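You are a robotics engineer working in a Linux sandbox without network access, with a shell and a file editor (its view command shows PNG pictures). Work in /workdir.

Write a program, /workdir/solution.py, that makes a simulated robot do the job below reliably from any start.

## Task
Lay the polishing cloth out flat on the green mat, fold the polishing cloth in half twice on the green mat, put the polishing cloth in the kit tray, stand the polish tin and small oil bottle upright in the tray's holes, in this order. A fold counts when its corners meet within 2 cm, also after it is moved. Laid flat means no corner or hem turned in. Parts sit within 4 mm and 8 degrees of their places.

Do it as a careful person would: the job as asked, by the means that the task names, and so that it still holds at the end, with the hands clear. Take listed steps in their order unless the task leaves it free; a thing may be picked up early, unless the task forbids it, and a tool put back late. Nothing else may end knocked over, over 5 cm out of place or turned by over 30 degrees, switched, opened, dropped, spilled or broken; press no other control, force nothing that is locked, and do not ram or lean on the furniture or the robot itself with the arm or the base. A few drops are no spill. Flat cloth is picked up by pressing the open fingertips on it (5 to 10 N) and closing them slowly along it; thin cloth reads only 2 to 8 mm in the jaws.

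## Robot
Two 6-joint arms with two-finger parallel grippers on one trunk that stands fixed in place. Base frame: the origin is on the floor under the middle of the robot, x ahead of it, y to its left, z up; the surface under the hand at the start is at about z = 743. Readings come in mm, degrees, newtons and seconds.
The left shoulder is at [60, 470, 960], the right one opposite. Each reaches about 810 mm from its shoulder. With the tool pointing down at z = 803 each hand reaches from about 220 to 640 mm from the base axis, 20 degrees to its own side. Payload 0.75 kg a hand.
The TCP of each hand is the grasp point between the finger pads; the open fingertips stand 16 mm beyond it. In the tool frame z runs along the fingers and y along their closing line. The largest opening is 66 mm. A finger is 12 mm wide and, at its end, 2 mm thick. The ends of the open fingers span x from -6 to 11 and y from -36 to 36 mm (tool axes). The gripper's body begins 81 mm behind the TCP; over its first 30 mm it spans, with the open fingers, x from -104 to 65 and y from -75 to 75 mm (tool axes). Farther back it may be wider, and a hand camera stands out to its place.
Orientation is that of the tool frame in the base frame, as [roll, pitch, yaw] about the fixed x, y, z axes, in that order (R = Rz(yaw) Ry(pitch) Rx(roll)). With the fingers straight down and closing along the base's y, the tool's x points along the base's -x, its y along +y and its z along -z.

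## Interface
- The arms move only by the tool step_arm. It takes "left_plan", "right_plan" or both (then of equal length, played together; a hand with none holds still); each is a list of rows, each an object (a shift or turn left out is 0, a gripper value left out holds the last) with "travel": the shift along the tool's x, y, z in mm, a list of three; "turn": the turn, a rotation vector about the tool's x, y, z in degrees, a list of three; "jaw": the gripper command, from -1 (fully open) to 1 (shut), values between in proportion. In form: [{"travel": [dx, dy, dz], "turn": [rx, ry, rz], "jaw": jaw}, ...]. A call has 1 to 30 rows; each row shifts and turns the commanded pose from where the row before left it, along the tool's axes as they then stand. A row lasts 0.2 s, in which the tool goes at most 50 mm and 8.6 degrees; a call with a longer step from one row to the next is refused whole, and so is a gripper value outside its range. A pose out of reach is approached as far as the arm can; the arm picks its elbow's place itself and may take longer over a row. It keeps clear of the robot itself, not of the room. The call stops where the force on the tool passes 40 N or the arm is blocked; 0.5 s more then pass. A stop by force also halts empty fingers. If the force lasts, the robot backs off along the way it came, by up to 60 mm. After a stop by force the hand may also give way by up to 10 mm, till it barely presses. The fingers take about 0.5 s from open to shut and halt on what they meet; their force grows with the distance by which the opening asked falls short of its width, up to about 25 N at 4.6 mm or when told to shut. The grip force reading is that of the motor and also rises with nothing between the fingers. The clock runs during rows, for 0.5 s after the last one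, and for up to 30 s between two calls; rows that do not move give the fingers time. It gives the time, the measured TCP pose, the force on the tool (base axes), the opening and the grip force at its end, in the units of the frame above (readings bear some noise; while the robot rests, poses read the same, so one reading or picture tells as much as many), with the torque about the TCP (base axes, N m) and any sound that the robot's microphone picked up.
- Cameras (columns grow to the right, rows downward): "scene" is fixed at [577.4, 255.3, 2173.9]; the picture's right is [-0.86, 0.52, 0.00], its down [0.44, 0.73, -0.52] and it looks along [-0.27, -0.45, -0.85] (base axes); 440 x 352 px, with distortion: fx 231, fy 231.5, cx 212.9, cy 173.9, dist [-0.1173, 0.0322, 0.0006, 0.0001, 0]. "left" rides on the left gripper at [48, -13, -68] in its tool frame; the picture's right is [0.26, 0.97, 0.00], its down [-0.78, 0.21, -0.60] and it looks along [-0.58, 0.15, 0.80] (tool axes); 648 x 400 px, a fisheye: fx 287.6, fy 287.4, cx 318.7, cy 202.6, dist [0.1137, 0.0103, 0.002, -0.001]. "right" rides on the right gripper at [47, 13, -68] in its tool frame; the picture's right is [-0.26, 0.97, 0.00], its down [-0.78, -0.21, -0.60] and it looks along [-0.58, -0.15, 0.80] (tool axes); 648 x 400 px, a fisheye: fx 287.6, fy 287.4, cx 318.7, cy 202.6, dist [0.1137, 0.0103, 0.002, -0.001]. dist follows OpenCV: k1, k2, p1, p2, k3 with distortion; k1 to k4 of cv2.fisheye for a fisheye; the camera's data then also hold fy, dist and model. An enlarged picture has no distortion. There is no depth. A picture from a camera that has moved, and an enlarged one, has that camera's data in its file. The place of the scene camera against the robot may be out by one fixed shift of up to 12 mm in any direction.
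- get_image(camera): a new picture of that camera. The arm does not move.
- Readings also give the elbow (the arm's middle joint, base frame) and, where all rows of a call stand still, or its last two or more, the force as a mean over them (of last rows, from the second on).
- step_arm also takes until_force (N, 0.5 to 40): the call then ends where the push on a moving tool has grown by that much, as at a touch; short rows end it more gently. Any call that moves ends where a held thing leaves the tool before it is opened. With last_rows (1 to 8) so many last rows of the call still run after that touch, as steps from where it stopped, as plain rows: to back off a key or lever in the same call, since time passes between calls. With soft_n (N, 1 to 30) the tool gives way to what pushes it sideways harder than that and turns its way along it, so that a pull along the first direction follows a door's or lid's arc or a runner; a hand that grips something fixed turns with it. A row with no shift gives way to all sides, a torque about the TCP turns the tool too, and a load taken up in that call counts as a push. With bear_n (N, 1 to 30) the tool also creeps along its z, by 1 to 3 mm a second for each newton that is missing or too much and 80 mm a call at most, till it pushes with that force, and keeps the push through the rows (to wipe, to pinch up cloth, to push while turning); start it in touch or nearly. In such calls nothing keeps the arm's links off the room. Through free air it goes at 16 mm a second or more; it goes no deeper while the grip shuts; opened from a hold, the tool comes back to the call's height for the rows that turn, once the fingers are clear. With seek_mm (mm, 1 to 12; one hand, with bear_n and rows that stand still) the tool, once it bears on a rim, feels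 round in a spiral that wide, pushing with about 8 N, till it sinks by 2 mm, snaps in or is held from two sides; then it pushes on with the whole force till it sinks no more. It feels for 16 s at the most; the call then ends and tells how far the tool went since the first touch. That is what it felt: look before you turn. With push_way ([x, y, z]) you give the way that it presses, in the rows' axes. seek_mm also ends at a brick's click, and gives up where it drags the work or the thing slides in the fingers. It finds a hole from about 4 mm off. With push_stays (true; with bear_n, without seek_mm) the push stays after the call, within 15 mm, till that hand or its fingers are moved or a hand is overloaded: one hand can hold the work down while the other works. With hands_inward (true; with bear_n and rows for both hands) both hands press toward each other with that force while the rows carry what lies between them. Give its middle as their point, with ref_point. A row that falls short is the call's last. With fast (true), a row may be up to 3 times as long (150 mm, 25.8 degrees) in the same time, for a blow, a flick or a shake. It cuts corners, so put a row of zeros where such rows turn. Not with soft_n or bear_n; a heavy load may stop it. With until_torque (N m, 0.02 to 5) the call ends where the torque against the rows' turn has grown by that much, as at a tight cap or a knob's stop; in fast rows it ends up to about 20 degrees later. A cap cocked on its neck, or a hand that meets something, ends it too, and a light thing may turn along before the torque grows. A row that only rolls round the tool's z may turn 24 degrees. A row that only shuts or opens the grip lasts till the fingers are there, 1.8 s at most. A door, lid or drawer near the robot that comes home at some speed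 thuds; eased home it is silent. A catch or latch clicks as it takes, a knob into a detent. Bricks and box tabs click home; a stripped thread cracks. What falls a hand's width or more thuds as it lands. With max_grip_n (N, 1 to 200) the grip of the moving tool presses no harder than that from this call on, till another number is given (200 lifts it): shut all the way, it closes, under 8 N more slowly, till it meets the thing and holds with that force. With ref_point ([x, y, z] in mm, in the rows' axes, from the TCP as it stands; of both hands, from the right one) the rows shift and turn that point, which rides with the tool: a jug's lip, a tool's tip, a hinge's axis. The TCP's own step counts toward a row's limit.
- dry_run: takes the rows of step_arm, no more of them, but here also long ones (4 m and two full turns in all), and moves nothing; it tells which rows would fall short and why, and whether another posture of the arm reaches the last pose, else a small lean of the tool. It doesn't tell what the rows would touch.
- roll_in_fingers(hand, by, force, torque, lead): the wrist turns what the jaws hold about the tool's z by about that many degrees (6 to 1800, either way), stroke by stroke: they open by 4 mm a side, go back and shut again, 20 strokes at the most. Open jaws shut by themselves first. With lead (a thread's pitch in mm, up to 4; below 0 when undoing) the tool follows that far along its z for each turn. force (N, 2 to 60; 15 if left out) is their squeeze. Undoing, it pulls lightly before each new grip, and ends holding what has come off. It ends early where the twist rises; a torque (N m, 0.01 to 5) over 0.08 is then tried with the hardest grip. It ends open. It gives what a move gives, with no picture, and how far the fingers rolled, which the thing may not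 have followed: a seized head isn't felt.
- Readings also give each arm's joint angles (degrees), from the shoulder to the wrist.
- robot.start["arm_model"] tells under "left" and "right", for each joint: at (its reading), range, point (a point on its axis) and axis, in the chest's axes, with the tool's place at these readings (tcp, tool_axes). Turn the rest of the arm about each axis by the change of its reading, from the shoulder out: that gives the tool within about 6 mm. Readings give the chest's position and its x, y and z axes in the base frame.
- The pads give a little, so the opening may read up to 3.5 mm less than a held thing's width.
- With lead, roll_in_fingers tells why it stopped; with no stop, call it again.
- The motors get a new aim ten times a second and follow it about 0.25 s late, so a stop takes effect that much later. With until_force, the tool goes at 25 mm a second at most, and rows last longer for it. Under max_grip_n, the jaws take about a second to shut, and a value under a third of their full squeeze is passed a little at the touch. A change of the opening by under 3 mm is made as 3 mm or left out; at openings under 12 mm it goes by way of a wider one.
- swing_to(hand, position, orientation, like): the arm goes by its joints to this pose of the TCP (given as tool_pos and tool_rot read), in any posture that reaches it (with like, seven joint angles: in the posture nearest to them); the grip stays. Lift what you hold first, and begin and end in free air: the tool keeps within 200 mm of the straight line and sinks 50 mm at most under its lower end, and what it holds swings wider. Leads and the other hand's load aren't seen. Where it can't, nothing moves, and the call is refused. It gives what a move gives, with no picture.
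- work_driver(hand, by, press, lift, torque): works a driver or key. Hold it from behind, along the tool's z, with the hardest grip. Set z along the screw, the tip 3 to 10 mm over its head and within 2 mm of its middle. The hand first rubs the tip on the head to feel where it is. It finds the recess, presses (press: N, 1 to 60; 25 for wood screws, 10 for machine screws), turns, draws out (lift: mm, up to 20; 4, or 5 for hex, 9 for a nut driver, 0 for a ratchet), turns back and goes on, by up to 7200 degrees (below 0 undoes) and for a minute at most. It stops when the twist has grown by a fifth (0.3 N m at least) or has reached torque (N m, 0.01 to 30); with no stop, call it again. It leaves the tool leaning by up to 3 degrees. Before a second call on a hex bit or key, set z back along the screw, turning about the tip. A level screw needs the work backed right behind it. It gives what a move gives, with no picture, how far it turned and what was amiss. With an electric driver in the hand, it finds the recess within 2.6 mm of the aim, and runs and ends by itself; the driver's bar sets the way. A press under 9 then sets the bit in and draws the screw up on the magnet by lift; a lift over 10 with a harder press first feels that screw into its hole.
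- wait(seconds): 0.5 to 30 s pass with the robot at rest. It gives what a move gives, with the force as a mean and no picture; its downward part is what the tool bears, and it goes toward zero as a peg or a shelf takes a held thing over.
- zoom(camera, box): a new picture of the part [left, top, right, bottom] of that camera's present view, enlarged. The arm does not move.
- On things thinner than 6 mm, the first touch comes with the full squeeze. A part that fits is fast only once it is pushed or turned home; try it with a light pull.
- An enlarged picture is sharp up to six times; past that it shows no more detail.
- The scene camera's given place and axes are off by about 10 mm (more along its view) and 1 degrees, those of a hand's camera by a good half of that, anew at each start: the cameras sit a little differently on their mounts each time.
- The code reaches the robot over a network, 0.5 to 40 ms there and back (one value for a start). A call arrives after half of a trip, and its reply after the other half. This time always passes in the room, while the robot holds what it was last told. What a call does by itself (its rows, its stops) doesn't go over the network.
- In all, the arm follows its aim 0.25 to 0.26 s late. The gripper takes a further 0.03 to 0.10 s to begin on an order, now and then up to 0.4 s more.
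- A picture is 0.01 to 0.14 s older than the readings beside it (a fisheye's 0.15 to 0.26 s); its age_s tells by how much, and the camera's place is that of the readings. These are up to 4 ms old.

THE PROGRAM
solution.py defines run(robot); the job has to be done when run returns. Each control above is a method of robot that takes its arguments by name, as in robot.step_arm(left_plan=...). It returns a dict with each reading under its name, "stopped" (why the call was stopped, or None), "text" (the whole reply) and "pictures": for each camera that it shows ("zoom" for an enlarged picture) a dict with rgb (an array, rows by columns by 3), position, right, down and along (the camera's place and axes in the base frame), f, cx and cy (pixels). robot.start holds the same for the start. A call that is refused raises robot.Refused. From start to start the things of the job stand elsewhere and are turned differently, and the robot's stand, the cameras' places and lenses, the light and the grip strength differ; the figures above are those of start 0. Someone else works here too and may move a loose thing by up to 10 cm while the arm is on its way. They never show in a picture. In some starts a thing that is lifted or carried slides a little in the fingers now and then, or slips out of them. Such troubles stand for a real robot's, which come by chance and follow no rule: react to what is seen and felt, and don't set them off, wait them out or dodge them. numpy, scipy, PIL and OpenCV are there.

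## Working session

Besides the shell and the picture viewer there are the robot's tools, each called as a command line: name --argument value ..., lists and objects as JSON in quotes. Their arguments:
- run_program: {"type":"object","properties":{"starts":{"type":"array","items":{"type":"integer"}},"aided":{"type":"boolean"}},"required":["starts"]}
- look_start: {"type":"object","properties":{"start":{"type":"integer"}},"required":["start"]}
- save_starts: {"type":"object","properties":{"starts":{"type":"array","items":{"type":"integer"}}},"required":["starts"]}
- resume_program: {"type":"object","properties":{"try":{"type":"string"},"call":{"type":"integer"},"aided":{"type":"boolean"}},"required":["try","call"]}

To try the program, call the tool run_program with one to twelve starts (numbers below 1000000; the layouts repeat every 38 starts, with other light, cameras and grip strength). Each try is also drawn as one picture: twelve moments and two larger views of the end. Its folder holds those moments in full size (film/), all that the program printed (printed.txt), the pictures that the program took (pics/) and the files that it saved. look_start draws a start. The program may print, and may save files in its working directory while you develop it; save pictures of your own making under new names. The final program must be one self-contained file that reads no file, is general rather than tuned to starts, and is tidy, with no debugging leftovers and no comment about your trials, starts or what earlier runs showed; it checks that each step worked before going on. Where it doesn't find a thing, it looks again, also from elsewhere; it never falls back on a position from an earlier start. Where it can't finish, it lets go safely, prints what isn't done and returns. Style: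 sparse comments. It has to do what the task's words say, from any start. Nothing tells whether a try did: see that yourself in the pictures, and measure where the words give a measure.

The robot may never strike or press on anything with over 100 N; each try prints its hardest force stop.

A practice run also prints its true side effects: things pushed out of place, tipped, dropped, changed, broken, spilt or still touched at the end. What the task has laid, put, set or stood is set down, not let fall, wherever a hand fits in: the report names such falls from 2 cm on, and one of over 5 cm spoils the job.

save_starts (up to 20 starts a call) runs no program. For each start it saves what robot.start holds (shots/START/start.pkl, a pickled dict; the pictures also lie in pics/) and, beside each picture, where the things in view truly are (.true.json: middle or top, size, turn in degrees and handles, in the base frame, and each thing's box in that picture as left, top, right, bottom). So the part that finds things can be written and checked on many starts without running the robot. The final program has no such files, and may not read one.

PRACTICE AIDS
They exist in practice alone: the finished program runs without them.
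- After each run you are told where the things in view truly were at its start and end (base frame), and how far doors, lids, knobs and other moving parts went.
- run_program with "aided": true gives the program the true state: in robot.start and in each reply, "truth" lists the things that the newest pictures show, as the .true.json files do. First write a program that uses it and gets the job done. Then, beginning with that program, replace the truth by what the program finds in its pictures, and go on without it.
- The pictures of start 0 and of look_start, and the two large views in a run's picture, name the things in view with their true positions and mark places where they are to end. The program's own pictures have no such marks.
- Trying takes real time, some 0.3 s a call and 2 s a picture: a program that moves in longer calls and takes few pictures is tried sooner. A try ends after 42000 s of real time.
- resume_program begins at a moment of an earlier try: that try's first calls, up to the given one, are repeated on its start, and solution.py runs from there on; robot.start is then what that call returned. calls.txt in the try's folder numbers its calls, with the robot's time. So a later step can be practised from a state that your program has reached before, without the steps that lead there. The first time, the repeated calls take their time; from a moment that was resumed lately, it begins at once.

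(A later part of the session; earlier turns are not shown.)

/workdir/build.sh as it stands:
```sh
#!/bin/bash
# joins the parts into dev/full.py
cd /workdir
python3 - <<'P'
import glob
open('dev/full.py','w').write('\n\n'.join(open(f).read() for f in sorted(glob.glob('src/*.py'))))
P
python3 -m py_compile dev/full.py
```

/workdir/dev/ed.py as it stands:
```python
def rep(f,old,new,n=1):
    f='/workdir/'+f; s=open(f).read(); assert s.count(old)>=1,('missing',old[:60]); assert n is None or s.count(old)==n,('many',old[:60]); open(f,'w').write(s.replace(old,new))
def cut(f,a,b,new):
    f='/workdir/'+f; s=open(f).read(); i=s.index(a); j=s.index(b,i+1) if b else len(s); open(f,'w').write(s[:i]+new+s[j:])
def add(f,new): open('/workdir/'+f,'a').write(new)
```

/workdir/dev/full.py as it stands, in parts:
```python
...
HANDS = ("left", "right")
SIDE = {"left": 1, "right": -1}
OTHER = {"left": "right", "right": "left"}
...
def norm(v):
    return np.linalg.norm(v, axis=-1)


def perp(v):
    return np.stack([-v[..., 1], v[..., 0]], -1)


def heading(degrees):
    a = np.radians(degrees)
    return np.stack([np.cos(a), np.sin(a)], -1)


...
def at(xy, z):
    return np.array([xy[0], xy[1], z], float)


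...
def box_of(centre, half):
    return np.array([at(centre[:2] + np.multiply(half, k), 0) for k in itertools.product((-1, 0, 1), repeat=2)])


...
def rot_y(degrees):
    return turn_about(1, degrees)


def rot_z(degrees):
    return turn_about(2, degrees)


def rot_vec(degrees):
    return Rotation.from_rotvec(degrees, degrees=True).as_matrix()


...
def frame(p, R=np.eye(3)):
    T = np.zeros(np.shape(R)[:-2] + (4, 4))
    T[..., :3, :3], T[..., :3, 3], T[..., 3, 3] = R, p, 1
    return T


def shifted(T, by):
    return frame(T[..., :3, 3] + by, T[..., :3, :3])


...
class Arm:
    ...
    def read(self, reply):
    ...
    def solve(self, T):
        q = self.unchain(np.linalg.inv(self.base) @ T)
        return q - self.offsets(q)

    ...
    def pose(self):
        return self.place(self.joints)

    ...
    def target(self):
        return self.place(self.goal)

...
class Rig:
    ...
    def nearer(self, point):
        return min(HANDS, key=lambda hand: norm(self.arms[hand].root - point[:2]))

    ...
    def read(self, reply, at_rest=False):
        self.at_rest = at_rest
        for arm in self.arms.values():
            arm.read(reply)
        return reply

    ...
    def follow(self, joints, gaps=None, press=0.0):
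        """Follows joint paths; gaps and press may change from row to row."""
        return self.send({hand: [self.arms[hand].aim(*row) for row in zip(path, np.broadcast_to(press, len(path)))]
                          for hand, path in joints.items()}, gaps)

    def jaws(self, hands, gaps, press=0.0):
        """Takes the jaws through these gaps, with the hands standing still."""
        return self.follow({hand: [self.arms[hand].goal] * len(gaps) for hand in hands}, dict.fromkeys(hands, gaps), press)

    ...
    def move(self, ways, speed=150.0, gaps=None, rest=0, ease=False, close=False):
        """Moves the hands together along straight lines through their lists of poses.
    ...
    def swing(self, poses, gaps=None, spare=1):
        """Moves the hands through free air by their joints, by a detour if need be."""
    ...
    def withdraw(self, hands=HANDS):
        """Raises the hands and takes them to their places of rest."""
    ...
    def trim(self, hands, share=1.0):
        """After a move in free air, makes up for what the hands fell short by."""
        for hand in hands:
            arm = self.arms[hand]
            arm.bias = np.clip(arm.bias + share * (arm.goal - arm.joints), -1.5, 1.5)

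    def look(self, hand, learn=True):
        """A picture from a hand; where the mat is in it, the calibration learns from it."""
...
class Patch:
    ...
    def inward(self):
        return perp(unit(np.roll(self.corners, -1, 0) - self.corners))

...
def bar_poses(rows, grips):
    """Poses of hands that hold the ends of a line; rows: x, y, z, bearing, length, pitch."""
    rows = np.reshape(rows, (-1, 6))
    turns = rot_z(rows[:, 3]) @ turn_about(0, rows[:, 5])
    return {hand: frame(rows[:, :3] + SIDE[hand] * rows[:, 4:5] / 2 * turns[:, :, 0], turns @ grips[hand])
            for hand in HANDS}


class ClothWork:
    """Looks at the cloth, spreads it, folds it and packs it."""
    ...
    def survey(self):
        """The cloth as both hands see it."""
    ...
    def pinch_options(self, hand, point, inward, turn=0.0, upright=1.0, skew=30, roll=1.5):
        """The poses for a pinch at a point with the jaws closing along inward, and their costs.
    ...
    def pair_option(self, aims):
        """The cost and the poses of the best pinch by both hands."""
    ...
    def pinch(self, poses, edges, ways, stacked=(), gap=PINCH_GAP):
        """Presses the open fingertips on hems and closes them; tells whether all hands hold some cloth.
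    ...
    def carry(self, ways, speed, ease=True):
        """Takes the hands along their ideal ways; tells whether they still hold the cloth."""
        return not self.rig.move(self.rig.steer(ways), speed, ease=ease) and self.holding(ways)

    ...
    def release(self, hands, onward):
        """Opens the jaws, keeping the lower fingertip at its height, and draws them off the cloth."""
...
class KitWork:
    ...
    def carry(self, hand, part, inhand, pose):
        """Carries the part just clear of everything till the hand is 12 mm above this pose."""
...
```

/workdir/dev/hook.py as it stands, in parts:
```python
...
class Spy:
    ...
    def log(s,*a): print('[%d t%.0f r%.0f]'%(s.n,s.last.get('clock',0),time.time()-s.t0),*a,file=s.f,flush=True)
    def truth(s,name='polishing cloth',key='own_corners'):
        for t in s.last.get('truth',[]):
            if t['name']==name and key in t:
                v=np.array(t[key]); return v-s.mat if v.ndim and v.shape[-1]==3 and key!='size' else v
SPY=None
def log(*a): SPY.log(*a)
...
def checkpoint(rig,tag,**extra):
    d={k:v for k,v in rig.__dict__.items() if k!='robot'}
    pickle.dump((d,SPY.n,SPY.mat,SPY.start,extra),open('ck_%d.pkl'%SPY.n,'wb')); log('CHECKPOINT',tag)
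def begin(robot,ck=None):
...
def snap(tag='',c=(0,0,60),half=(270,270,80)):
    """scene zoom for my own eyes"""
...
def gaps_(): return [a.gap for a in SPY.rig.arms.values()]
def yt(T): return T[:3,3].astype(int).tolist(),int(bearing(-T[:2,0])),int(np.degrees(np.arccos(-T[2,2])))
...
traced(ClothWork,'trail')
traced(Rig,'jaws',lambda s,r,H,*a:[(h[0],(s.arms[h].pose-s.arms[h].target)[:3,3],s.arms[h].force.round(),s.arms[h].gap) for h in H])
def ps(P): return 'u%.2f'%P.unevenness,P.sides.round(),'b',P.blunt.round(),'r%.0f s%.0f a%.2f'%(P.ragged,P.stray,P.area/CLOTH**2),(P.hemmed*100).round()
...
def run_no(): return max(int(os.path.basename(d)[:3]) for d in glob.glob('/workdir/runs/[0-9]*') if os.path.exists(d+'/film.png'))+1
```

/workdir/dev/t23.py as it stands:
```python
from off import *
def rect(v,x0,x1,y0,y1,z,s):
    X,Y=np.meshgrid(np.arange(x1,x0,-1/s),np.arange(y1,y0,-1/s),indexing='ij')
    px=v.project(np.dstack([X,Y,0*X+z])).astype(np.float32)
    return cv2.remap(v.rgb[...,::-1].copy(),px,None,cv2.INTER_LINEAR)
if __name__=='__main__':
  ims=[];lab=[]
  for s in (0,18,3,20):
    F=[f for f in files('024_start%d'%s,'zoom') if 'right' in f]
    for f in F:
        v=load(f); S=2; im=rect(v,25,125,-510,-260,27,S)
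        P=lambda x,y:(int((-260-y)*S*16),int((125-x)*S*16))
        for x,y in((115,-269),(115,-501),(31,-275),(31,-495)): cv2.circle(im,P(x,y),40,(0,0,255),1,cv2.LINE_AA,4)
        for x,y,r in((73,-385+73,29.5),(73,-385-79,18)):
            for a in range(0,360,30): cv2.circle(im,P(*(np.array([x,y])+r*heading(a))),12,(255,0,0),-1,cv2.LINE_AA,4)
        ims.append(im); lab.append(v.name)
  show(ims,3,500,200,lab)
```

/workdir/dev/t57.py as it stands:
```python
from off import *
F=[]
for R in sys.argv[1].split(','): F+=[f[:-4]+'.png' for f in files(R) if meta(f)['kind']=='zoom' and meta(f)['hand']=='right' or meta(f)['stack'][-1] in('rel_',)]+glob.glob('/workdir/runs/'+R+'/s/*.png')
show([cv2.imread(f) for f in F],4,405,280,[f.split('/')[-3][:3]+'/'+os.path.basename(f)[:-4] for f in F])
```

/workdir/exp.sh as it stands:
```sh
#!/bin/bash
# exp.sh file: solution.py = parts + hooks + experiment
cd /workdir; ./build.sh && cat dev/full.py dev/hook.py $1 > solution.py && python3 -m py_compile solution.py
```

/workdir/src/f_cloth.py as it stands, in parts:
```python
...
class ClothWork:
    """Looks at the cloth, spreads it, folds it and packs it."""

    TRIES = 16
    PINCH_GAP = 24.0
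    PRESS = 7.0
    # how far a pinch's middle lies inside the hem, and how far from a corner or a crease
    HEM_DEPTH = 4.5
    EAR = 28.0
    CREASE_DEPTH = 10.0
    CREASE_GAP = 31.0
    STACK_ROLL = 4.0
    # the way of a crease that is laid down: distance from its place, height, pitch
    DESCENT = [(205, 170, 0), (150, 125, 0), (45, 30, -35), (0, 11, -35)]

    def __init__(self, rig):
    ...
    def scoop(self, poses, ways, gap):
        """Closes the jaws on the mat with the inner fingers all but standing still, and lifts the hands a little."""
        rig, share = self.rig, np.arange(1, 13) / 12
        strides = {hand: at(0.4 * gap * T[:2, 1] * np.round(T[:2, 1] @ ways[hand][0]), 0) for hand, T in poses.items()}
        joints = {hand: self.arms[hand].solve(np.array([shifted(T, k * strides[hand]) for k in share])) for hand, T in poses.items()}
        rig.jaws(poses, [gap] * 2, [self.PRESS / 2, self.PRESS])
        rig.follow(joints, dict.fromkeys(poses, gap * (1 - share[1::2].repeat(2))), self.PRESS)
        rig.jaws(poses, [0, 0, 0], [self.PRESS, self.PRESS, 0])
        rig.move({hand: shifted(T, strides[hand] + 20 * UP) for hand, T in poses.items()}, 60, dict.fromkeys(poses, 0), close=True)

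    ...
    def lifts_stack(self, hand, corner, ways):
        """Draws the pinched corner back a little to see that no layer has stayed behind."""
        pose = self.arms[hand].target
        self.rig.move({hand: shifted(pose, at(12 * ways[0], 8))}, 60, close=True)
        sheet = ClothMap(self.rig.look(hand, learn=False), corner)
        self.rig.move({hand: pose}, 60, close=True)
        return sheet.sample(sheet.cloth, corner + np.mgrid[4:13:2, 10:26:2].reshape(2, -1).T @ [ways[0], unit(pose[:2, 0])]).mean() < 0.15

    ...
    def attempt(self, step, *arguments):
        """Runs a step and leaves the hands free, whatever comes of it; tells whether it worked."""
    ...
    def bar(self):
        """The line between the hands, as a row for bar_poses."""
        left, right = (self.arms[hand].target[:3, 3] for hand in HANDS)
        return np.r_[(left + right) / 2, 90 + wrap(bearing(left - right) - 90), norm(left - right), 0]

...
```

View /workdir/pics/a.png

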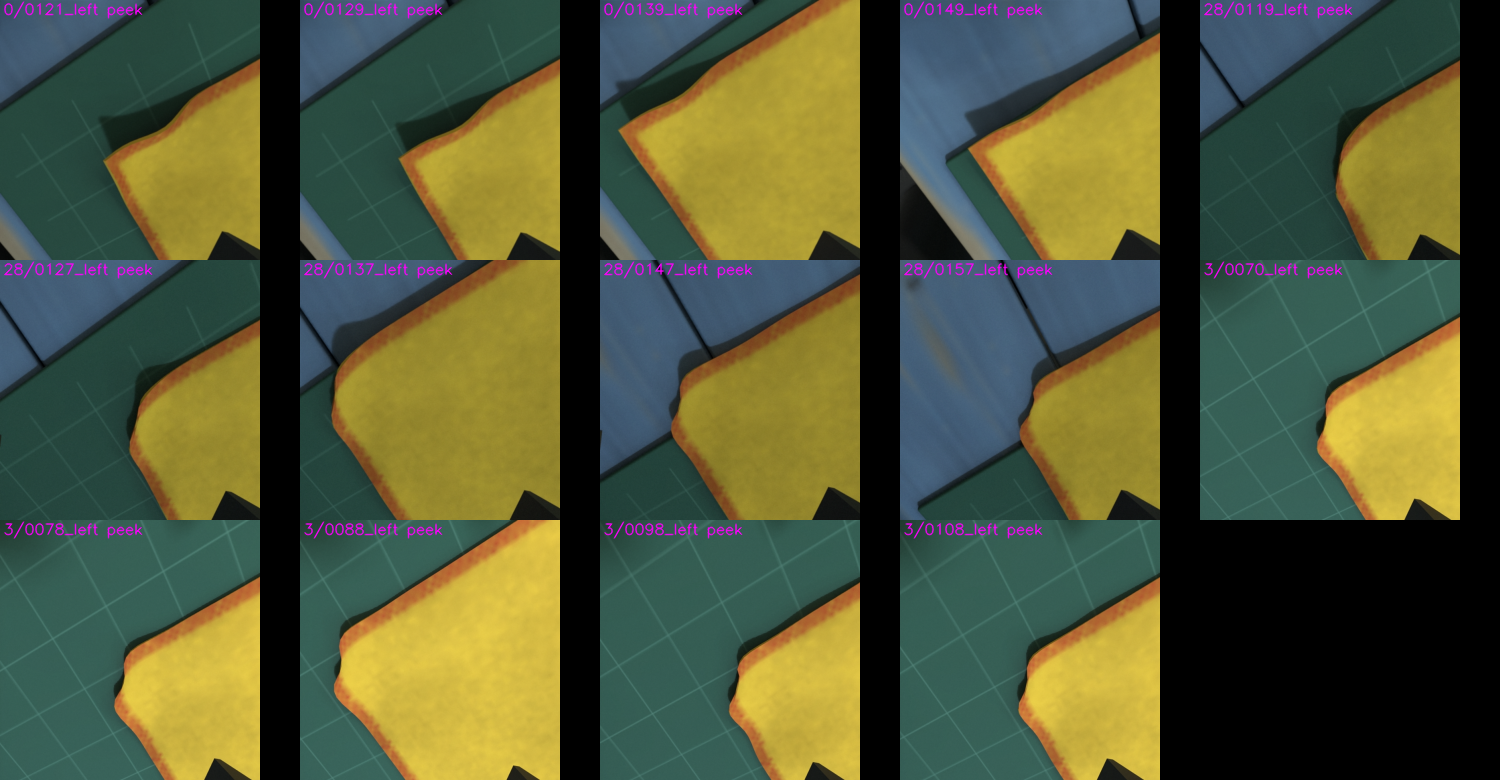

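```bash
cd /workdir/dev; cat > e25.py <<'E'
@guarded
def run(robot):
    global SNAP
    rig=begin(robot,'041_start10/ck_88.pkl'); W=ClothWork(rig); P=SPY.extra['P']; v=run_no()-54; SNAP=False; W.PRESS=5
    side = np.argmax(P.inward[:, 1])
    edges, ways = ({hand: values[side - 2 + SIDE[hand]] for hand in HANDS} for values in (P.middles, P.inward[:, None]))
    _, poses = W.pair_option({hand: (edges[hand] + 10 * ways[hand][0], P.inward[side], 0, 1, 0, 0) for hand in HANDS})
    if v==1: del poses['right']
    W.pinch(poses, edges, ways, gap=60); L=rig.arms['left']; R0=L.target[:3,:3]; p=L.target[:3,3]
    def show(): rig.read(SPY.wait(seconds=1.5)); snap('',L.target[:3,3]-[0,0,100],(130,130,130)); print((SPY.truth()-L.pose[:3,3]).round().tolist(),gaps_())
    end=p[:2]+[-20,-20]; back=heading(45); start=end+270*back
    if v==0:
        first=W.bar; grips = {hand: rot_z(-first[3]) @ T[:3, :3] for hand, T in poses.items()}
        W.carry(bar_poses([(*first[:2],170,*first[3:]),(*end+150*back,250,135,first[4],0)],grips),90); show()
        rig.jaws(['right'],[14,20,20]); rig.move({'right':shifted(rig.arms['right'].target,[0,-40,50])},close=True); rig.withdraw(['right'])
        R=rot_z(-45)@rot_y(45)@R0; W.carry({'left':frame(at(start,245),R)},80)
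    else:
        R=rot_z(-45)@rot_y(45)@R0
        W.carry({'left':[frame(p+[15,0,45],rot_y(20)@R0),frame(p+[60,0,110],rot_y(45)@R0),frame(p+[90,0,230],rot_y(45)@R0),frame(at(start,245),R)]},80)
    show(); pit=rot_vec(at(-35*perp(back),0))
    W.carry({'left':[frame(at(end+200*back,190),R),frame(at(end+45*back,32),pit@R),frame(at(end,14),pit@R)]},80)
    SNAP=True; W.release(['left'],-back); W.extent=box_of(end+70,[110,110]); P=W.survey()
E
cd ..; ./exp.sh dev/e25.py
```

```text
(no output)
```

resume_program --try "041_start10" --call 88 --aided true

```text
start 10: the program ran to its end; ended at 184 s after 30 calls; force stops 0; side effects: none; picture: runs/054_start10/film.png
truly, at the start (base frame, mm): polishing cloth middle [373.0, -40.0, 757.0], its own corners [[345.0, 59.0, 753.0], [378.0, -47.0, 744.0], [452.0, -190.0, 747.0], [308.0, 12.0, 744.0]], 27% lying open; green mat top [393.0, -19.0, 743.0], turned -90.0 degrees; kit tray top [314.0, -404.0, 745.0], turned -90.0 degrees; polish tin middle [247.0, 307.0, 754.0], turned 86.0 degrees; small oil bottle middle [528.0, 299.0, 777.0], turned 171.0 degrees; kit tray middle [353.0, -404.0, 755.0], turned -90.0 degrees
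truly, at the end (base frame, mm): polishing cloth middle [414.0, -45.0, 758.0], its own corners [[505.0, 17.0, 746.0], [467.0, -1.0, 744.0], [494.0, 20.0, 746.0], [488.0, 24.0, 747.0]], 23% lying open; green mat top [393.0, -19.0, 743.0], turned -90.0 degrees; kit tray top [314.0, -404.0, 745.0], turned -90.0 degrees; polish tin middle [247.0, 307.0, 754.0], turned 86.0 degrees; small oil bottle middle [528.0, 299.0, 777.0], turned 171.0 degrees; kit tray middle [353.0, -404.0, 755.0], turned -90.0 degrees
[[123.0, -93.0, -135.0], [83.0, -114.0, -133.0], [97.0, -98.0, -152.0], [113.0, -94.0, -136.0]] [3.1, 3.6]
[[73.0, 6.0, -183.0], [47.0, -6.0, -178.0], [62.0, 9.0, -187.0], [60.0, 15.0, -181.0]] [3.1, 20.4]
```

resume_program --try "041_start10" --call 88 --aided true

```text
start 10: the program ran to its end; ended at 179 s after 25 calls; force stops 0; side effects: none; picture: runs/055_start10/film.png
truly, at the start (base frame, mm): polishing cloth middle [373.0, -40.0, 757.0], its own corners [[345.0, 59.0, 753.0], [378.0, -47.0, 744.0], [452.0, -190.0, 747.0], [308.0, 12.0, 744.0]], 27% lying open; green mat top [393.0, -19.0, 743.0], turned -90.0 degrees; kit tray top [314.0, -404.0, 745.0], turned -90.0 degrees; polish tin middle [247.0, 307.0, 754.0], turned 86.0 degrees; small oil bottle middle [528.0, 299.0, 777.0], turned 171.0 degrees; kit tray middle [353.0, -404.0, 755.0], turned -90.0 degrees
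truly, at the end (base frame, mm): polishing cloth middle [414.0, -38.0, 757.0], its own corners [[484.0, 38.0, 744.0], [501.0, -34.0, 745.0], [496.0, -11.0, 748.0], [496.0, 0.0, 744.0]], 17% lying open; green mat top [393.0, -19.0, 743.0], turned -90.0 degrees; kit tray top [314.0, -404.0, 745.0], turned -90.0 degrees; polish tin middle [247.0, 307.0, 754.0], turned 86.0 degrees; small oil bottle middle [528.0, 299.0, 777.0], turned 171.0 degrees; kit tray middle [353.0, -404.0, 755.0], turned -90.0 degrees
[[5.0, 26.0, -182.0], [49.0, -47.0, -181.0], [29.0, -52.0, -195.0], [25.0, 11.0, -178.0]] [3.0, 66.0]
```

```bash
cd /workdir/dev; python3 sp.py '054*,055*'; python3 t57.py '054*,055*'
```

```text
10: p11[3.3 3.8] <118 a0.23> t183
10: p11[6.8 66.0] <113 a0.17> t178
```

View /workdir/pics/a.png

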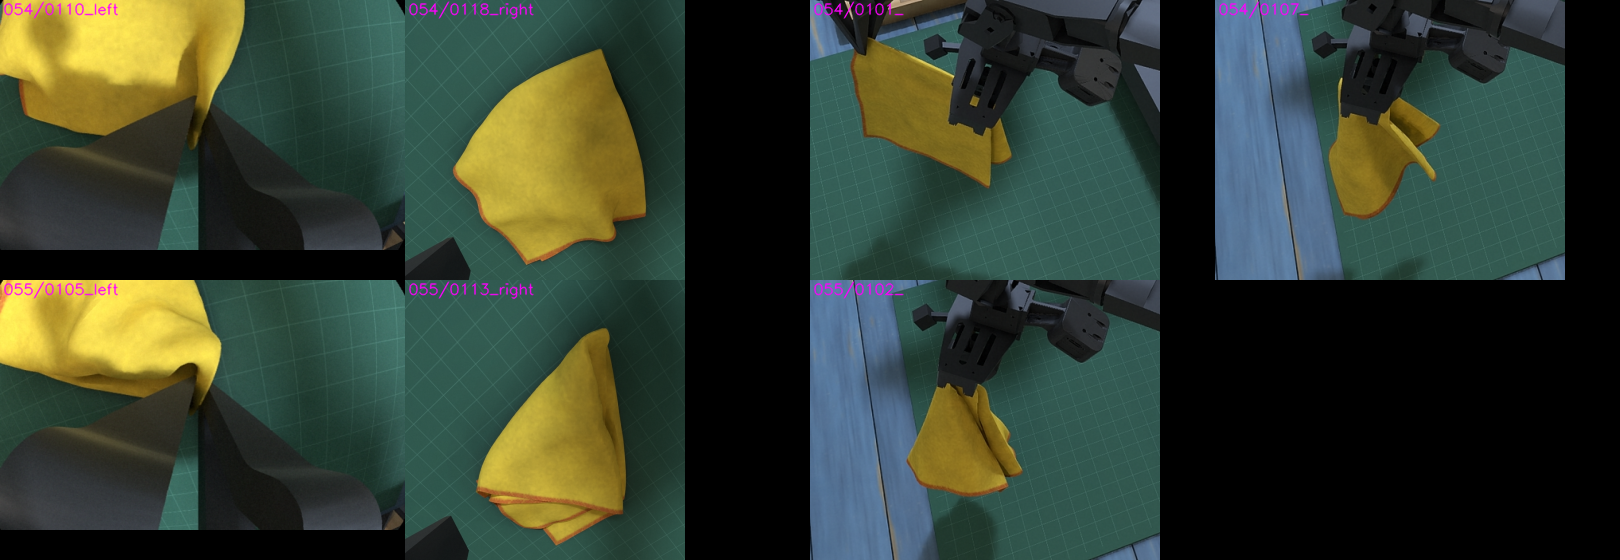

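```bash
cd /workdir/dev; python3 - <<'E'
from ed import *
rep('src/f_cloth.py','gap * (1 - share[1::2].repeat(2))','gap + (self.HOLD - gap) * share[1::2].repeat(2)')
rep('src/f_cloth.py','rig.jaws(poses, [0, 0, 0], [self.PRESS','rig.jaws(poses, [self.HOLD] * 3, [self.PRESS')
rep('src/f_cloth.py','60, dict.fromkeys(poses, 0), close=True)','60, close=True)')
rep('src/f_cloth.py','    PRESS = 7.0\n','    PRESS = 7.0\n    HOLD = 0.0\n')
rep('dev/hook.py',"s.arms[h].force.round(),s.arms[h].gap)","s.arms[h].force.round(),s.arms[h].gap,SPY.last[h+'_grip_force'])")
E
cat > e21.py <<'E'
@guarded
def run(robot):
    v=[(0,31,4.0),(0,31,2.5),(0,60,4.0),(1,60,8),(1,60,5.5)][run_no()-56]; axis=v[0]
    rig=begin(robot,['040_start10/ck_58.pkl','041_start10/ck_88.pkl'][axis]); W=ClothWork(rig); P=SPY.extra['P']
    W.CREASE_GAP,W.HOLD=v[1:]; W.PRESS=3; h=163-v[1]/2
    W.DESCENT=[(h+55, h+30, 0), (h+5, h-18, 0), (45, 30, -35), (0, 11, -35)]
    _c=W.carry
    def carry(ways,*a):
        _c({h:T[:2] for h,T in ways.items()},*a); rig.read(SPY.wait(seconds=1.5))
        snap('',(*W.bar[:2],90),(180,180,100)); print(v,(SPY.truth()-W.bar[:3]).round().tolist(),gaps_(),[SPY.last[h+'_grip_force'] for h in HANDS])
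        return _c({h:T[2:] for h,T in ways.items()},60)
    W.carry=carry
    if W.attempt(W.fold,P,axis):
        P=W.survey(); checkpoint(rig,'folded',P=P)
E
cd ..; ./exp.sh dev/e21.py
```

```text
(no output)
```

resume_program --try "040_start10" --call 58 --aided true

```text
start 10: the program ran to its end; ended at 131 s after 29 calls; force stops 0; side effects: none; picture: runs/056_start10/film.png
truly, at the start (base frame, mm): polishing cloth middle [373.0, -40.0, 757.0], its own corners [[345.0, 59.0, 753.0], [378.0, -47.0, 744.0], [452.0, -190.0, 747.0], [308.0, 12.0, 744.0]], 27% lying open; green mat top [393.0, -19.0, 743.0], turned -90.0 degrees; kit tray top [314.0, -404.0, 745.0], turned -90.0 degrees; polish tin middle [247.0, 307.0, 754.0], turned 86.0 degrees; small oil bottle middle [528.0, 299.0, 777.0], turned 171.0 degrees; kit tray middle [353.0, -404.0, 755.0], turned -90.0 degrees
truly, at the end (base frame, mm): polishing cloth middle [460.0, 33.0, 752.0], its own corners [[474.0, 182.0, 745.0], [596.0, -84.0, 745.0], [314.0, -21.0, 744.0], [495.0, 137.0, 772.0]], 51% lying open; green mat top [393.0, -19.0, 743.0], turned -90.0 degrees; polish tin middle [247.0, 307.0, 754.0], turned 86.0 degrees; small oil bottle middle [528.0, 299.0, 777.0], turned 171.0 degrees; kit tray middle [353.0, -404.0, 755.0], turned -90.0 degrees
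(0, 31, 4.0) [[89.0, 185.0, -117.0], [39.0, -30.0, -175.0], [-237.0, 41.0, -176.0], [30.0, 168.0, -145.0]] [3.3, 4.3] [0.5, 0.0]
```

resume_program --try "040_start10" --call 58 --aided true

```text
start 10: the program ran to its end; ended at 131 s after 29 calls; force stops 0; side effects: none; picture: runs/057_start10/film.png
truly, at the start (base frame, mm): polishing cloth middle [373.0, -40.0, 757.0], its own corners [[345.0, 59.0, 753.0], [378.0, -47.0, 744.0], [452.0, -190.0, 747.0], [308.0, 12.0, 744.0]], 27% lying open; green mat top [393.0, -19.0, 743.0], turned -90.0 degrees; kit tray top [314.0, -404.0, 745.0], turned -90.0 degrees; polish tin middle [247.0, 307.0, 754.0], turned 86.0 degrees; small oil bottle middle [528.0, 299.0, 777.0], turned 171.0 degrees; kit tray middle [353.0, -404.0, 755.0], turned -90.0 degrees
truly, at the end (base frame, mm): polishing cloth middle [429.0, -61.0, 745.0], its own corners [[505.0, 107.0, 745.0], [503.0, -219.0, 746.0], [504.0, -229.0, 744.0], [503.0, 98.0, 744.0]], 50% lying open; green mat top [393.0, -19.0, 743.0], turned -90.0 degrees; kit tray top [314.0, -404.0, 745.0], turned -90.0 degrees; polish tin middle [247.0, 307.0, 754.0], turned 86.0 degrees; small oil bottle middle [528.0, 299.0, 777.0], turned 171.0 degrees
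(0, 31, 2.5) [[-1.0, 165.0, -150.0], [11.0, -155.0, -151.0], [-10.0, -168.0, -152.0], [-15.0, 156.0, -150.0]] [2.9, 3.0] [2.7, 1.8]
```

resume_program --try "040_start10" --call 58 --aided true

```text
start 10: the program ran to its end; ended at 129 s after 29 calls; force stops 0; side effects: none; picture: runs/058_start10/film.png
truly, at the start (base frame, mm): polishing cloth middle [373.0, -40.0, 757.0], its own corners [[345.0, 59.0, 753.0], [378.0, -47.0, 744.0], [452.0, -190.0, 747.0], [308.0, 12.0, 744.0]], 27% lying open; green mat top [393.0, -19.0, 743.0], turned -90.0 degrees; kit tray top [314.0, -404.0, 745.0], turned -90.0 degrees; polish tin middle [247.0, 307.0, 754.0], turned 86.0 degrees; small oil bottle middle [528.0, 299.0, 777.0], turned 171.0 degrees; kit tray middle [353.0, -404.0, 755.0], turned -90.0 degrees
truly, at the end (base frame, mm): polishing cloth middle [453.0, -123.0, 751.0], its own corners [[548.0, 34.0, 745.0], [482.0, -255.0, 759.0], [460.0, -287.0, 741.0], [389.0, -8.0, 745.0]], 40% lying open; green mat top [393.0, -19.0, 743.0], turned -90.0 degrees; kit tray top [314.0, -404.0, 745.0], turned -90.0 degrees; polish tin middle [247.0, 307.0, 754.0], turned 86.0 degrees; small oil bottle middle [528.0, 299.0, 777.0], turned 171.0 degrees; kit tray middle [353.0, -404.0, 755.0], turned -90.0 degrees
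(0, 60, 4.0) [[-8.0, 118.0, -161.0], [3.0, -182.0, -136.0], [-51.0, -214.0, -117.0], [-151.0, 35.0, -162.0]] [4.2, 3.8] [0.1, 0.4]
```

resume_program --try "041_start10" --call 88 --aided true

```text
start 10: the program ran to its end; ended at 180 s after 32 calls; force stops 0; side effects: none; picture: runs/059_start10/film.png
truly, at the start (base frame, mm): polishing cloth middle [373.0, -40.0, 757.0], its own corners [[345.0, 59.0, 753.0], [378.0, -47.0, 744.0], [452.0, -190.0, 747.0], [308.0, 12.0, 744.0]], 27% lying open; green mat top [393.0, -19.0, 743.0], turned -90.0 degrees; kit tray top [314.0, -404.0, 745.0], turned -90.0 degrees; polish tin middle [247.0, 307.0, 754.0], turned 86.0 degrees; small oil bottle middle [528.0, 299.0, 777.0], turned 171.0 degrees; kit tray middle [353.0, -404.0, 755.0], turned -90.0 degrees
truly, at the end (base frame, mm): polishing cloth middle [463.0, 53.0, 754.0], its own corners [[549.0, 90.0, 748.0], [524.0, 80.0, 744.0], [572.0, 82.0, 744.0], [553.0, 80.0, 746.0]], 22% lying open; green mat top [393.0, -19.0, 743.0], turned -90.0 degrees; polish tin middle [247.0, 307.0, 754.0], turned 86.0 degrees; small oil bottle middle [528.0, 299.0, 777.0], turned 171.0 degrees; kit tray middle [353.0, -404.0, 755.0], turned -90.0 degrees
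(1, 60, 8) [[121.0, 43.0, -119.0], [113.0, -38.0, -126.0], [150.0, 3.0, -132.0], [124.0, 14.0, -120.0]] [7.0, 8.4] [0.0, 0.4]
```

resume_program --try "041_start10" --call 88 --aided true

```text
start 10: the program ran to its end; ended at 181 s after 28 calls; force stops 0; side effects: none; picture: runs/060_start10/film.png
truly, at the start (base frame, mm): polishing cloth middle [373.0, -40.0, 757.0], its own corners [[345.0, 59.0, 753.0], [378.0, -47.0, 744.0], [452.0, -190.0, 747.0], [308.0, 12.0, 744.0]], 27% lying open; green mat top [393.0, -19.0, 743.0], turned -90.0 degrees; kit tray top [314.0, -404.0, 745.0], turned -90.0 degrees; polish tin middle [247.0, 307.0, 754.0], turned 86.0 degrees; small oil bottle middle [528.0, 299.0, 777.0], turned 171.0 degrees; kit tray middle [353.0, -404.0, 755.0], turned -90.0 degrees
truly, at the end (base frame, mm): polishing cloth middle [407.0, 31.0, 747.0], its own corners [[487.0, 110.0, 754.0], [486.0, 96.0, 744.0], [482.0, 115.0, 744.0], [479.0, 115.0, 748.0]], 26% lying open; green mat top [393.0, -19.0, 743.0], turned -90.0 degrees; kit tray top [314.0, -404.0, 745.0], turned -90.0 degrees; polish tin middle [247.0, 307.0, 754.0], turned 86.0 degrees; small oil bottle middle [528.0, 299.0, 777.0], turned 171.0 degrees
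(1, 60, 5.5) [[77.0, 23.0, -139.0], [70.0, -8.0, -136.0], [67.0, 7.0, -153.0], [64.0, 15.0, -148.0]] [5.5, 5.8] [1.7, 0.8]
```

```bash
cd /workdir/dev; python3 sp.py '05[6-9]*,060*'; python3 t43.py '05[6-9]*,060*' 'fold True' 105 185 1.1 4
```

```text
10: p11[3.3 4.3] fold <87 [170 316 311 215] b [1 8 50 50] r44 s46 a0.52 [100 100 83 100]  MIS [56, 288]> t131
10: p11[2.9 3.0] fold <87 [160 337 167 324] b [0 4 7 1] r6 s10 a0.51 [100 100 100 4]  MIS [9, 10]> t131
10: p11[4.2 3.8] fold <87 [142 372 163 255] b [1 21 37 8] r50 s42 a0.40 [100 100 100 33]  MIS [164, 42]> t128
10: p11[7.0 9.8] fold <120 [161 185 140 133] b [4 8 14 10] r10 s21 a0.22 [0 95 97 25]  MIS 48> t180
10: p11[5.5 6.0] fold <116 [167 174 164 165] b [4 1 8 5] r6 s11 a0.27 [1 100 100 6]  MIS 20> t181
5
```

View /workdir/pics/a.png

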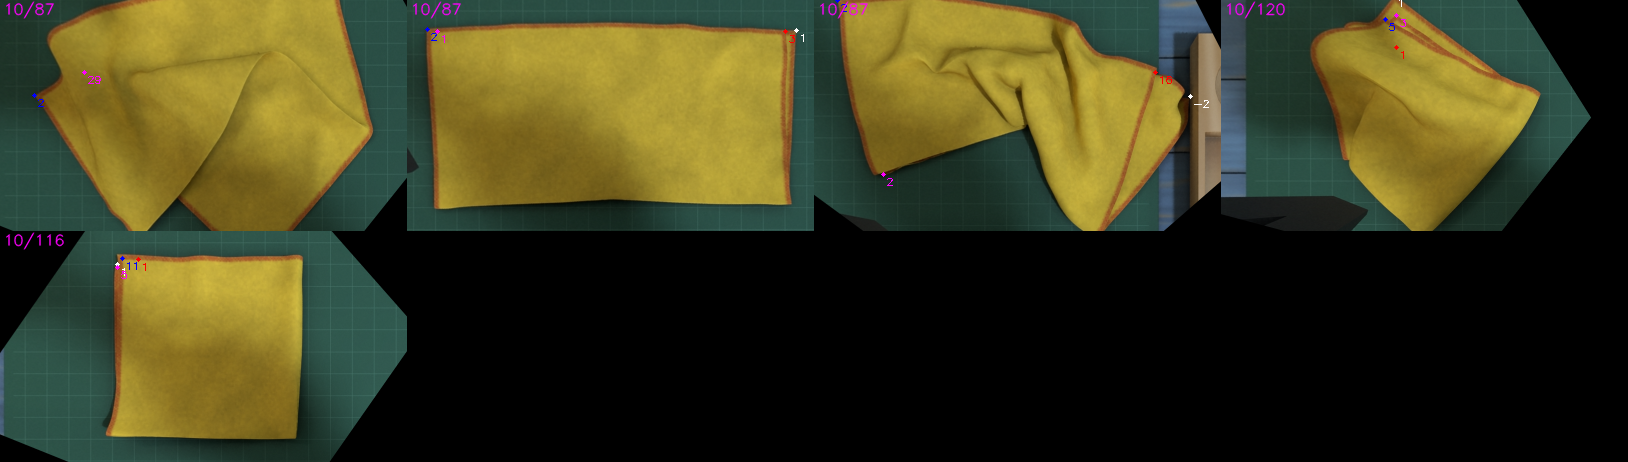

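```bash
cd /workdir/dev; ls ../runs/0{44,51,52,60}_start10/ck*; cat > e26.py <<'E'
def nudge(W,point,d,run=26):
    rig=W.rig; h=rig.nearer(point); arm=rig.arms[h]
    poses,costs=W.pinch_options(h,point,d,0,8,10,0); pose=poses[np.argmin(costs)]; P=lambda m,z:shifted(pose,at(m*d,z))
    rig.withdraw([OTHER[h]]); rig.swing({h:P(-run,60)},{h:0})
    rig.move({h:P(-run,16)},70,rest=1,close=True); rig.trim([h]); rig.move({h:P(-run,0)},30,close=True)
    rig.follow({h:arm.solve(np.array([P(m,0) for m in np.r_[np.linspace(-run,0,9),0,0]]))},None,1.5)
    log('slid',h,yt(pose),(arm.pose-arm.target)[:3,3],arm.force)
    rig.move({h:[P(-12,3),P(-20,60)]},60,close=True)
@guarded
def run(robot):
    rig=begin(robot,['044_start10/ck_117.pkl','051_start10/ck_118.pkl','052_start10/ck_116.pkl'][run_no()-61]); W=ClothWork(rig); P=SPY.extra['P']
    rig.look('right'); T=SPY.truth(); i=np.argmin(norm(P.corners-T[:,:2].mean(0))); ways=-P.inward[[i-2,i-3]]; ways[1]=perp(ways[0])*np.sign(perp(ways[0])@ways[1])
    c=((T[:,:2]@ways.T).max(0)-4)@ways; print(((T[:,:2]-c)@ways.T).round().tolist())
    for d,o in (ways,ways[::-1]):
        nudge(W,c+5*o,d,32); rig.look(rig.nearer(c),False); T=SPY.truth(); print(((T[:,:2]-c)@ways.T).round().tolist(),T[:,2],int(norm(T[:,None]-T).max()))
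    W.extent=box_of(P.centre,[100,100]); log('fold True'); W.survey()
E
cd ..; ./exp.sh dev/e26.py
```

```text
../runs/044_start10/ck_117.pkl
../runs/051_start10/ck_118.pkl
../runs/052_start10/ck_116.pkl
../runs/060_start10/ck_116.pkl
```

resume_program --try "044_start10" --call 117 --aided true

```text
start 10: the program ran to its end; ended at 205 s after 22 calls; force stops 0; side effects: none; picture: runs/061_start10/film.png
truly, at the start (base frame, mm): polishing cloth middle [373.0, -40.0, 757.0], its own corners [[345.0, 59.0, 753.0], [378.0, -47.0, 744.0], [452.0, -190.0, 747.0], [308.0, 12.0, 744.0]], 27% lying open; green mat top [393.0, -19.0, 743.0], turned -90.0 degrees; kit tray top [314.0, -404.0, 745.0], turned -90.0 degrees; polish tin middle [247.0, 307.0, 754.0], turned 86.0 degrees; small oil bottle middle [528.0, 299.0, 777.0], turned 171.0 degrees; kit tray middle [353.0, -404.0, 755.0], turned -90.0 degrees
truly, at the end (base frame, mm): polishing cloth middle [394.0, 34.0, 747.0], its own corners [[461.0, 119.0, 750.0], [471.0, 104.0, 746.0], [459.0, 128.0, 744.0], [443.0, 126.0, 753.0]], 27% lying open; green mat top [393.0, -19.0, 743.0], turned -90.0 degrees; kit tray top [314.0, -404.0, 745.0], turned -90.0 degrees; polish tin middle [247.0, 307.0, 754.0], turned 86.0 degrees; small oil bottle middle [528.0, 299.0, 777.0], turned 171.0 degrees
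[[-13.0, -11.0], [4.0, -21.0], [-22.0, -10.0], [-24.0, 4.0]]
[[-7.0, -15.0], [9.0, -23.0], [-16.0, -12.0], [-15.0, 2.0]] [ 7.  2.  1. 10.] 35
[[-7.0, 0.0], [9.0, -9.0], [-16.0, 2.0], [-14.0, 18.0]] [ 7.  3.  1. 10.] 36
```

resume_program --try "051_start10" --call 118 --aided true

```text
start 10: the program ran to its end; ended at 206 s after 22 calls; force stops 0; side effects: none; picture: runs/062_start10/film.png
truly, at the start (base frame, mm): polishing cloth middle [373.0, -40.0, 757.0], its own corners [[345.0, 59.0, 753.0], [378.0, -47.0, 744.0], [452.0, -190.0, 747.0], [308.0, 12.0, 744.0]], 27% lying open; green mat top [393.0, -19.0, 743.0], turned -90.0 degrees; kit tray top [314.0, -404.0, 745.0], turned -90.0 degrees; polish tin middle [247.0, 307.0, 754.0], turned 86.0 degrees; small oil bottle middle [528.0, 299.0, 777.0], turned 171.0 degrees; kit tray middle [353.0, -404.0, 755.0], turned -90.0 degrees
truly, at the end (base frame, mm): polishing cloth middle [406.0, 34.0, 747.0], its own corners [[486.0, 111.0, 745.0], [477.0, 107.0, 744.0], [469.0, 126.0, 745.0], [484.0, 108.0, 744.0]], 27% lying open; green mat top [393.0, -19.0, 743.0], turned -90.0 degrees; kit tray top [314.0, -404.0, 745.0], turned -90.0 degrees; polish tin middle [247.0, 307.0, 754.0], turned 86.0 degrees; small oil bottle middle [528.0, 299.0, 777.0], turned 171.0 degrees; kit tray middle [353.0, -404.0, 755.0], turned -90.0 degrees
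[[-0.0, -13.0], [4.0, -3.0], [-17.0, 4.0], [3.0, -10.0]]
[[-0.0, -13.0], [4.0, -3.0], [-13.0, 5.0], [3.0, -10.0]] [8. 2. 1. 3.] 23
[[-0.0, -11.0], [4.0, -2.0], [-15.0, 6.0], [3.0, -9.0]] [2. 1. 2. 1.] 23
```

resume_program --try "052_start10" --call 116 --aided true

```text
start 10: the program ran to its end; ended at 204 s after 22 calls; force stops 0; side effects: none; picture: runs/063_start10/film.png
truly, at the start (base frame, mm): polishing cloth middle [373.0, -40.0, 757.0], its own corners [[345.0, 59.0, 753.0], [378.0, -47.0, 744.0], [452.0, -190.0, 747.0], [308.0, 12.0, 744.0]], 27% lying open; green mat top [393.0, -19.0, 743.0], turned -90.0 degrees; kit tray top [314.0, -404.0, 745.0], turned -90.0 degrees; polish tin middle [247.0, 307.0, 754.0], turned 86.0 degrees; small oil bottle middle [528.0, 299.0, 777.0], turned 171.0 degrees; kit tray middle [353.0, -404.0, 755.0], turned -90.0 degrees
truly, at the end (base frame, mm): polishing cloth middle [407.0, 26.0, 747.0], its own corners [[473.0, 111.0, 748.0], [489.0, 91.0, 744.0], [486.0, 112.0, 744.0], [471.0, 109.0, 746.0]], 27% lying open; green mat top [393.0, -19.0, 743.0], turned -90.0 degrees; kit tray top [314.0, -404.0, 745.0], turned -90.0 degrees; polish tin middle [247.0, 307.0, 754.0], turned 86.0 degrees; small oil bottle middle [528.0, 299.0, 777.0], turned 171.0 degrees; kit tray middle [353.0, -404.0, 755.0], turned -90.0 degrees
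[[-19.0, 3.0], [4.0, -16.0], [-19.0, -12.0], [-15.0, 4.0]]
[[-15.0, 2.0], [4.0, -16.0], [-18.0, -11.0], [-13.0, 3.0]] [5. 1. 1. 3.] 26
[[-16.0, 3.0], [4.0, -13.0], [-17.0, -10.0], [-14.0, 5.0]] [5. 1. 1. 3.] 25
```

```bash
cd /workdir/dev; grep -h slid ../runs/06[123]*/log.txt; python3 sp.py '06[123]*'; python3 t43.py '06[123]*' 'fold True' 110 110 2.2 3
```

```text
[123 t186 r15] slid left ([63, 131, 1], 1, 0) [ 1.6  5.8 -2.1] [-6.8  9.2  4. ]
[130 t198 r33] slid left ([68, 126, 1], -88, 0) [-0.5 -0.7 -1.9] [10.  -8.4 -0. ]
[124 t186 r12] slid left ([76, 130, 1], -1, 0) [ 2.3  5.4 -2.1] [-8.3  9.9  3.9]
[131 t198 r27] slid left ([81, 125, 1], -91, 0) [-1.8 -1.  -1.6] [ 9.3 -8.  -4. ]
[122 t185 r12] slid left ([78, 113, 1], 0, 0) [ 4.1  6.8 -2.2] [-8.5 10.8  4.4]
[129 t197 r31] slid left ([83, 108, 1], -89, 0) [-0.8  0.1 -1.5] [11.  -9.7 -3.8]
10: fold <139 [168 182 173 160] b [8 1 13 7] r10 s18 a0.27 [2 100 100 8]  MIS 36> t205
10: fold <140 [167 181 172 159] b [8 3 18 4] r14 s19 a0.27 [3 100 100 5]  MIS 23> t205
10: fold <138 [167 170 176 165] b [6 2 4 11] r9 s17 a0.27 [1 100 100 9]  MIS 25> t204
3
```

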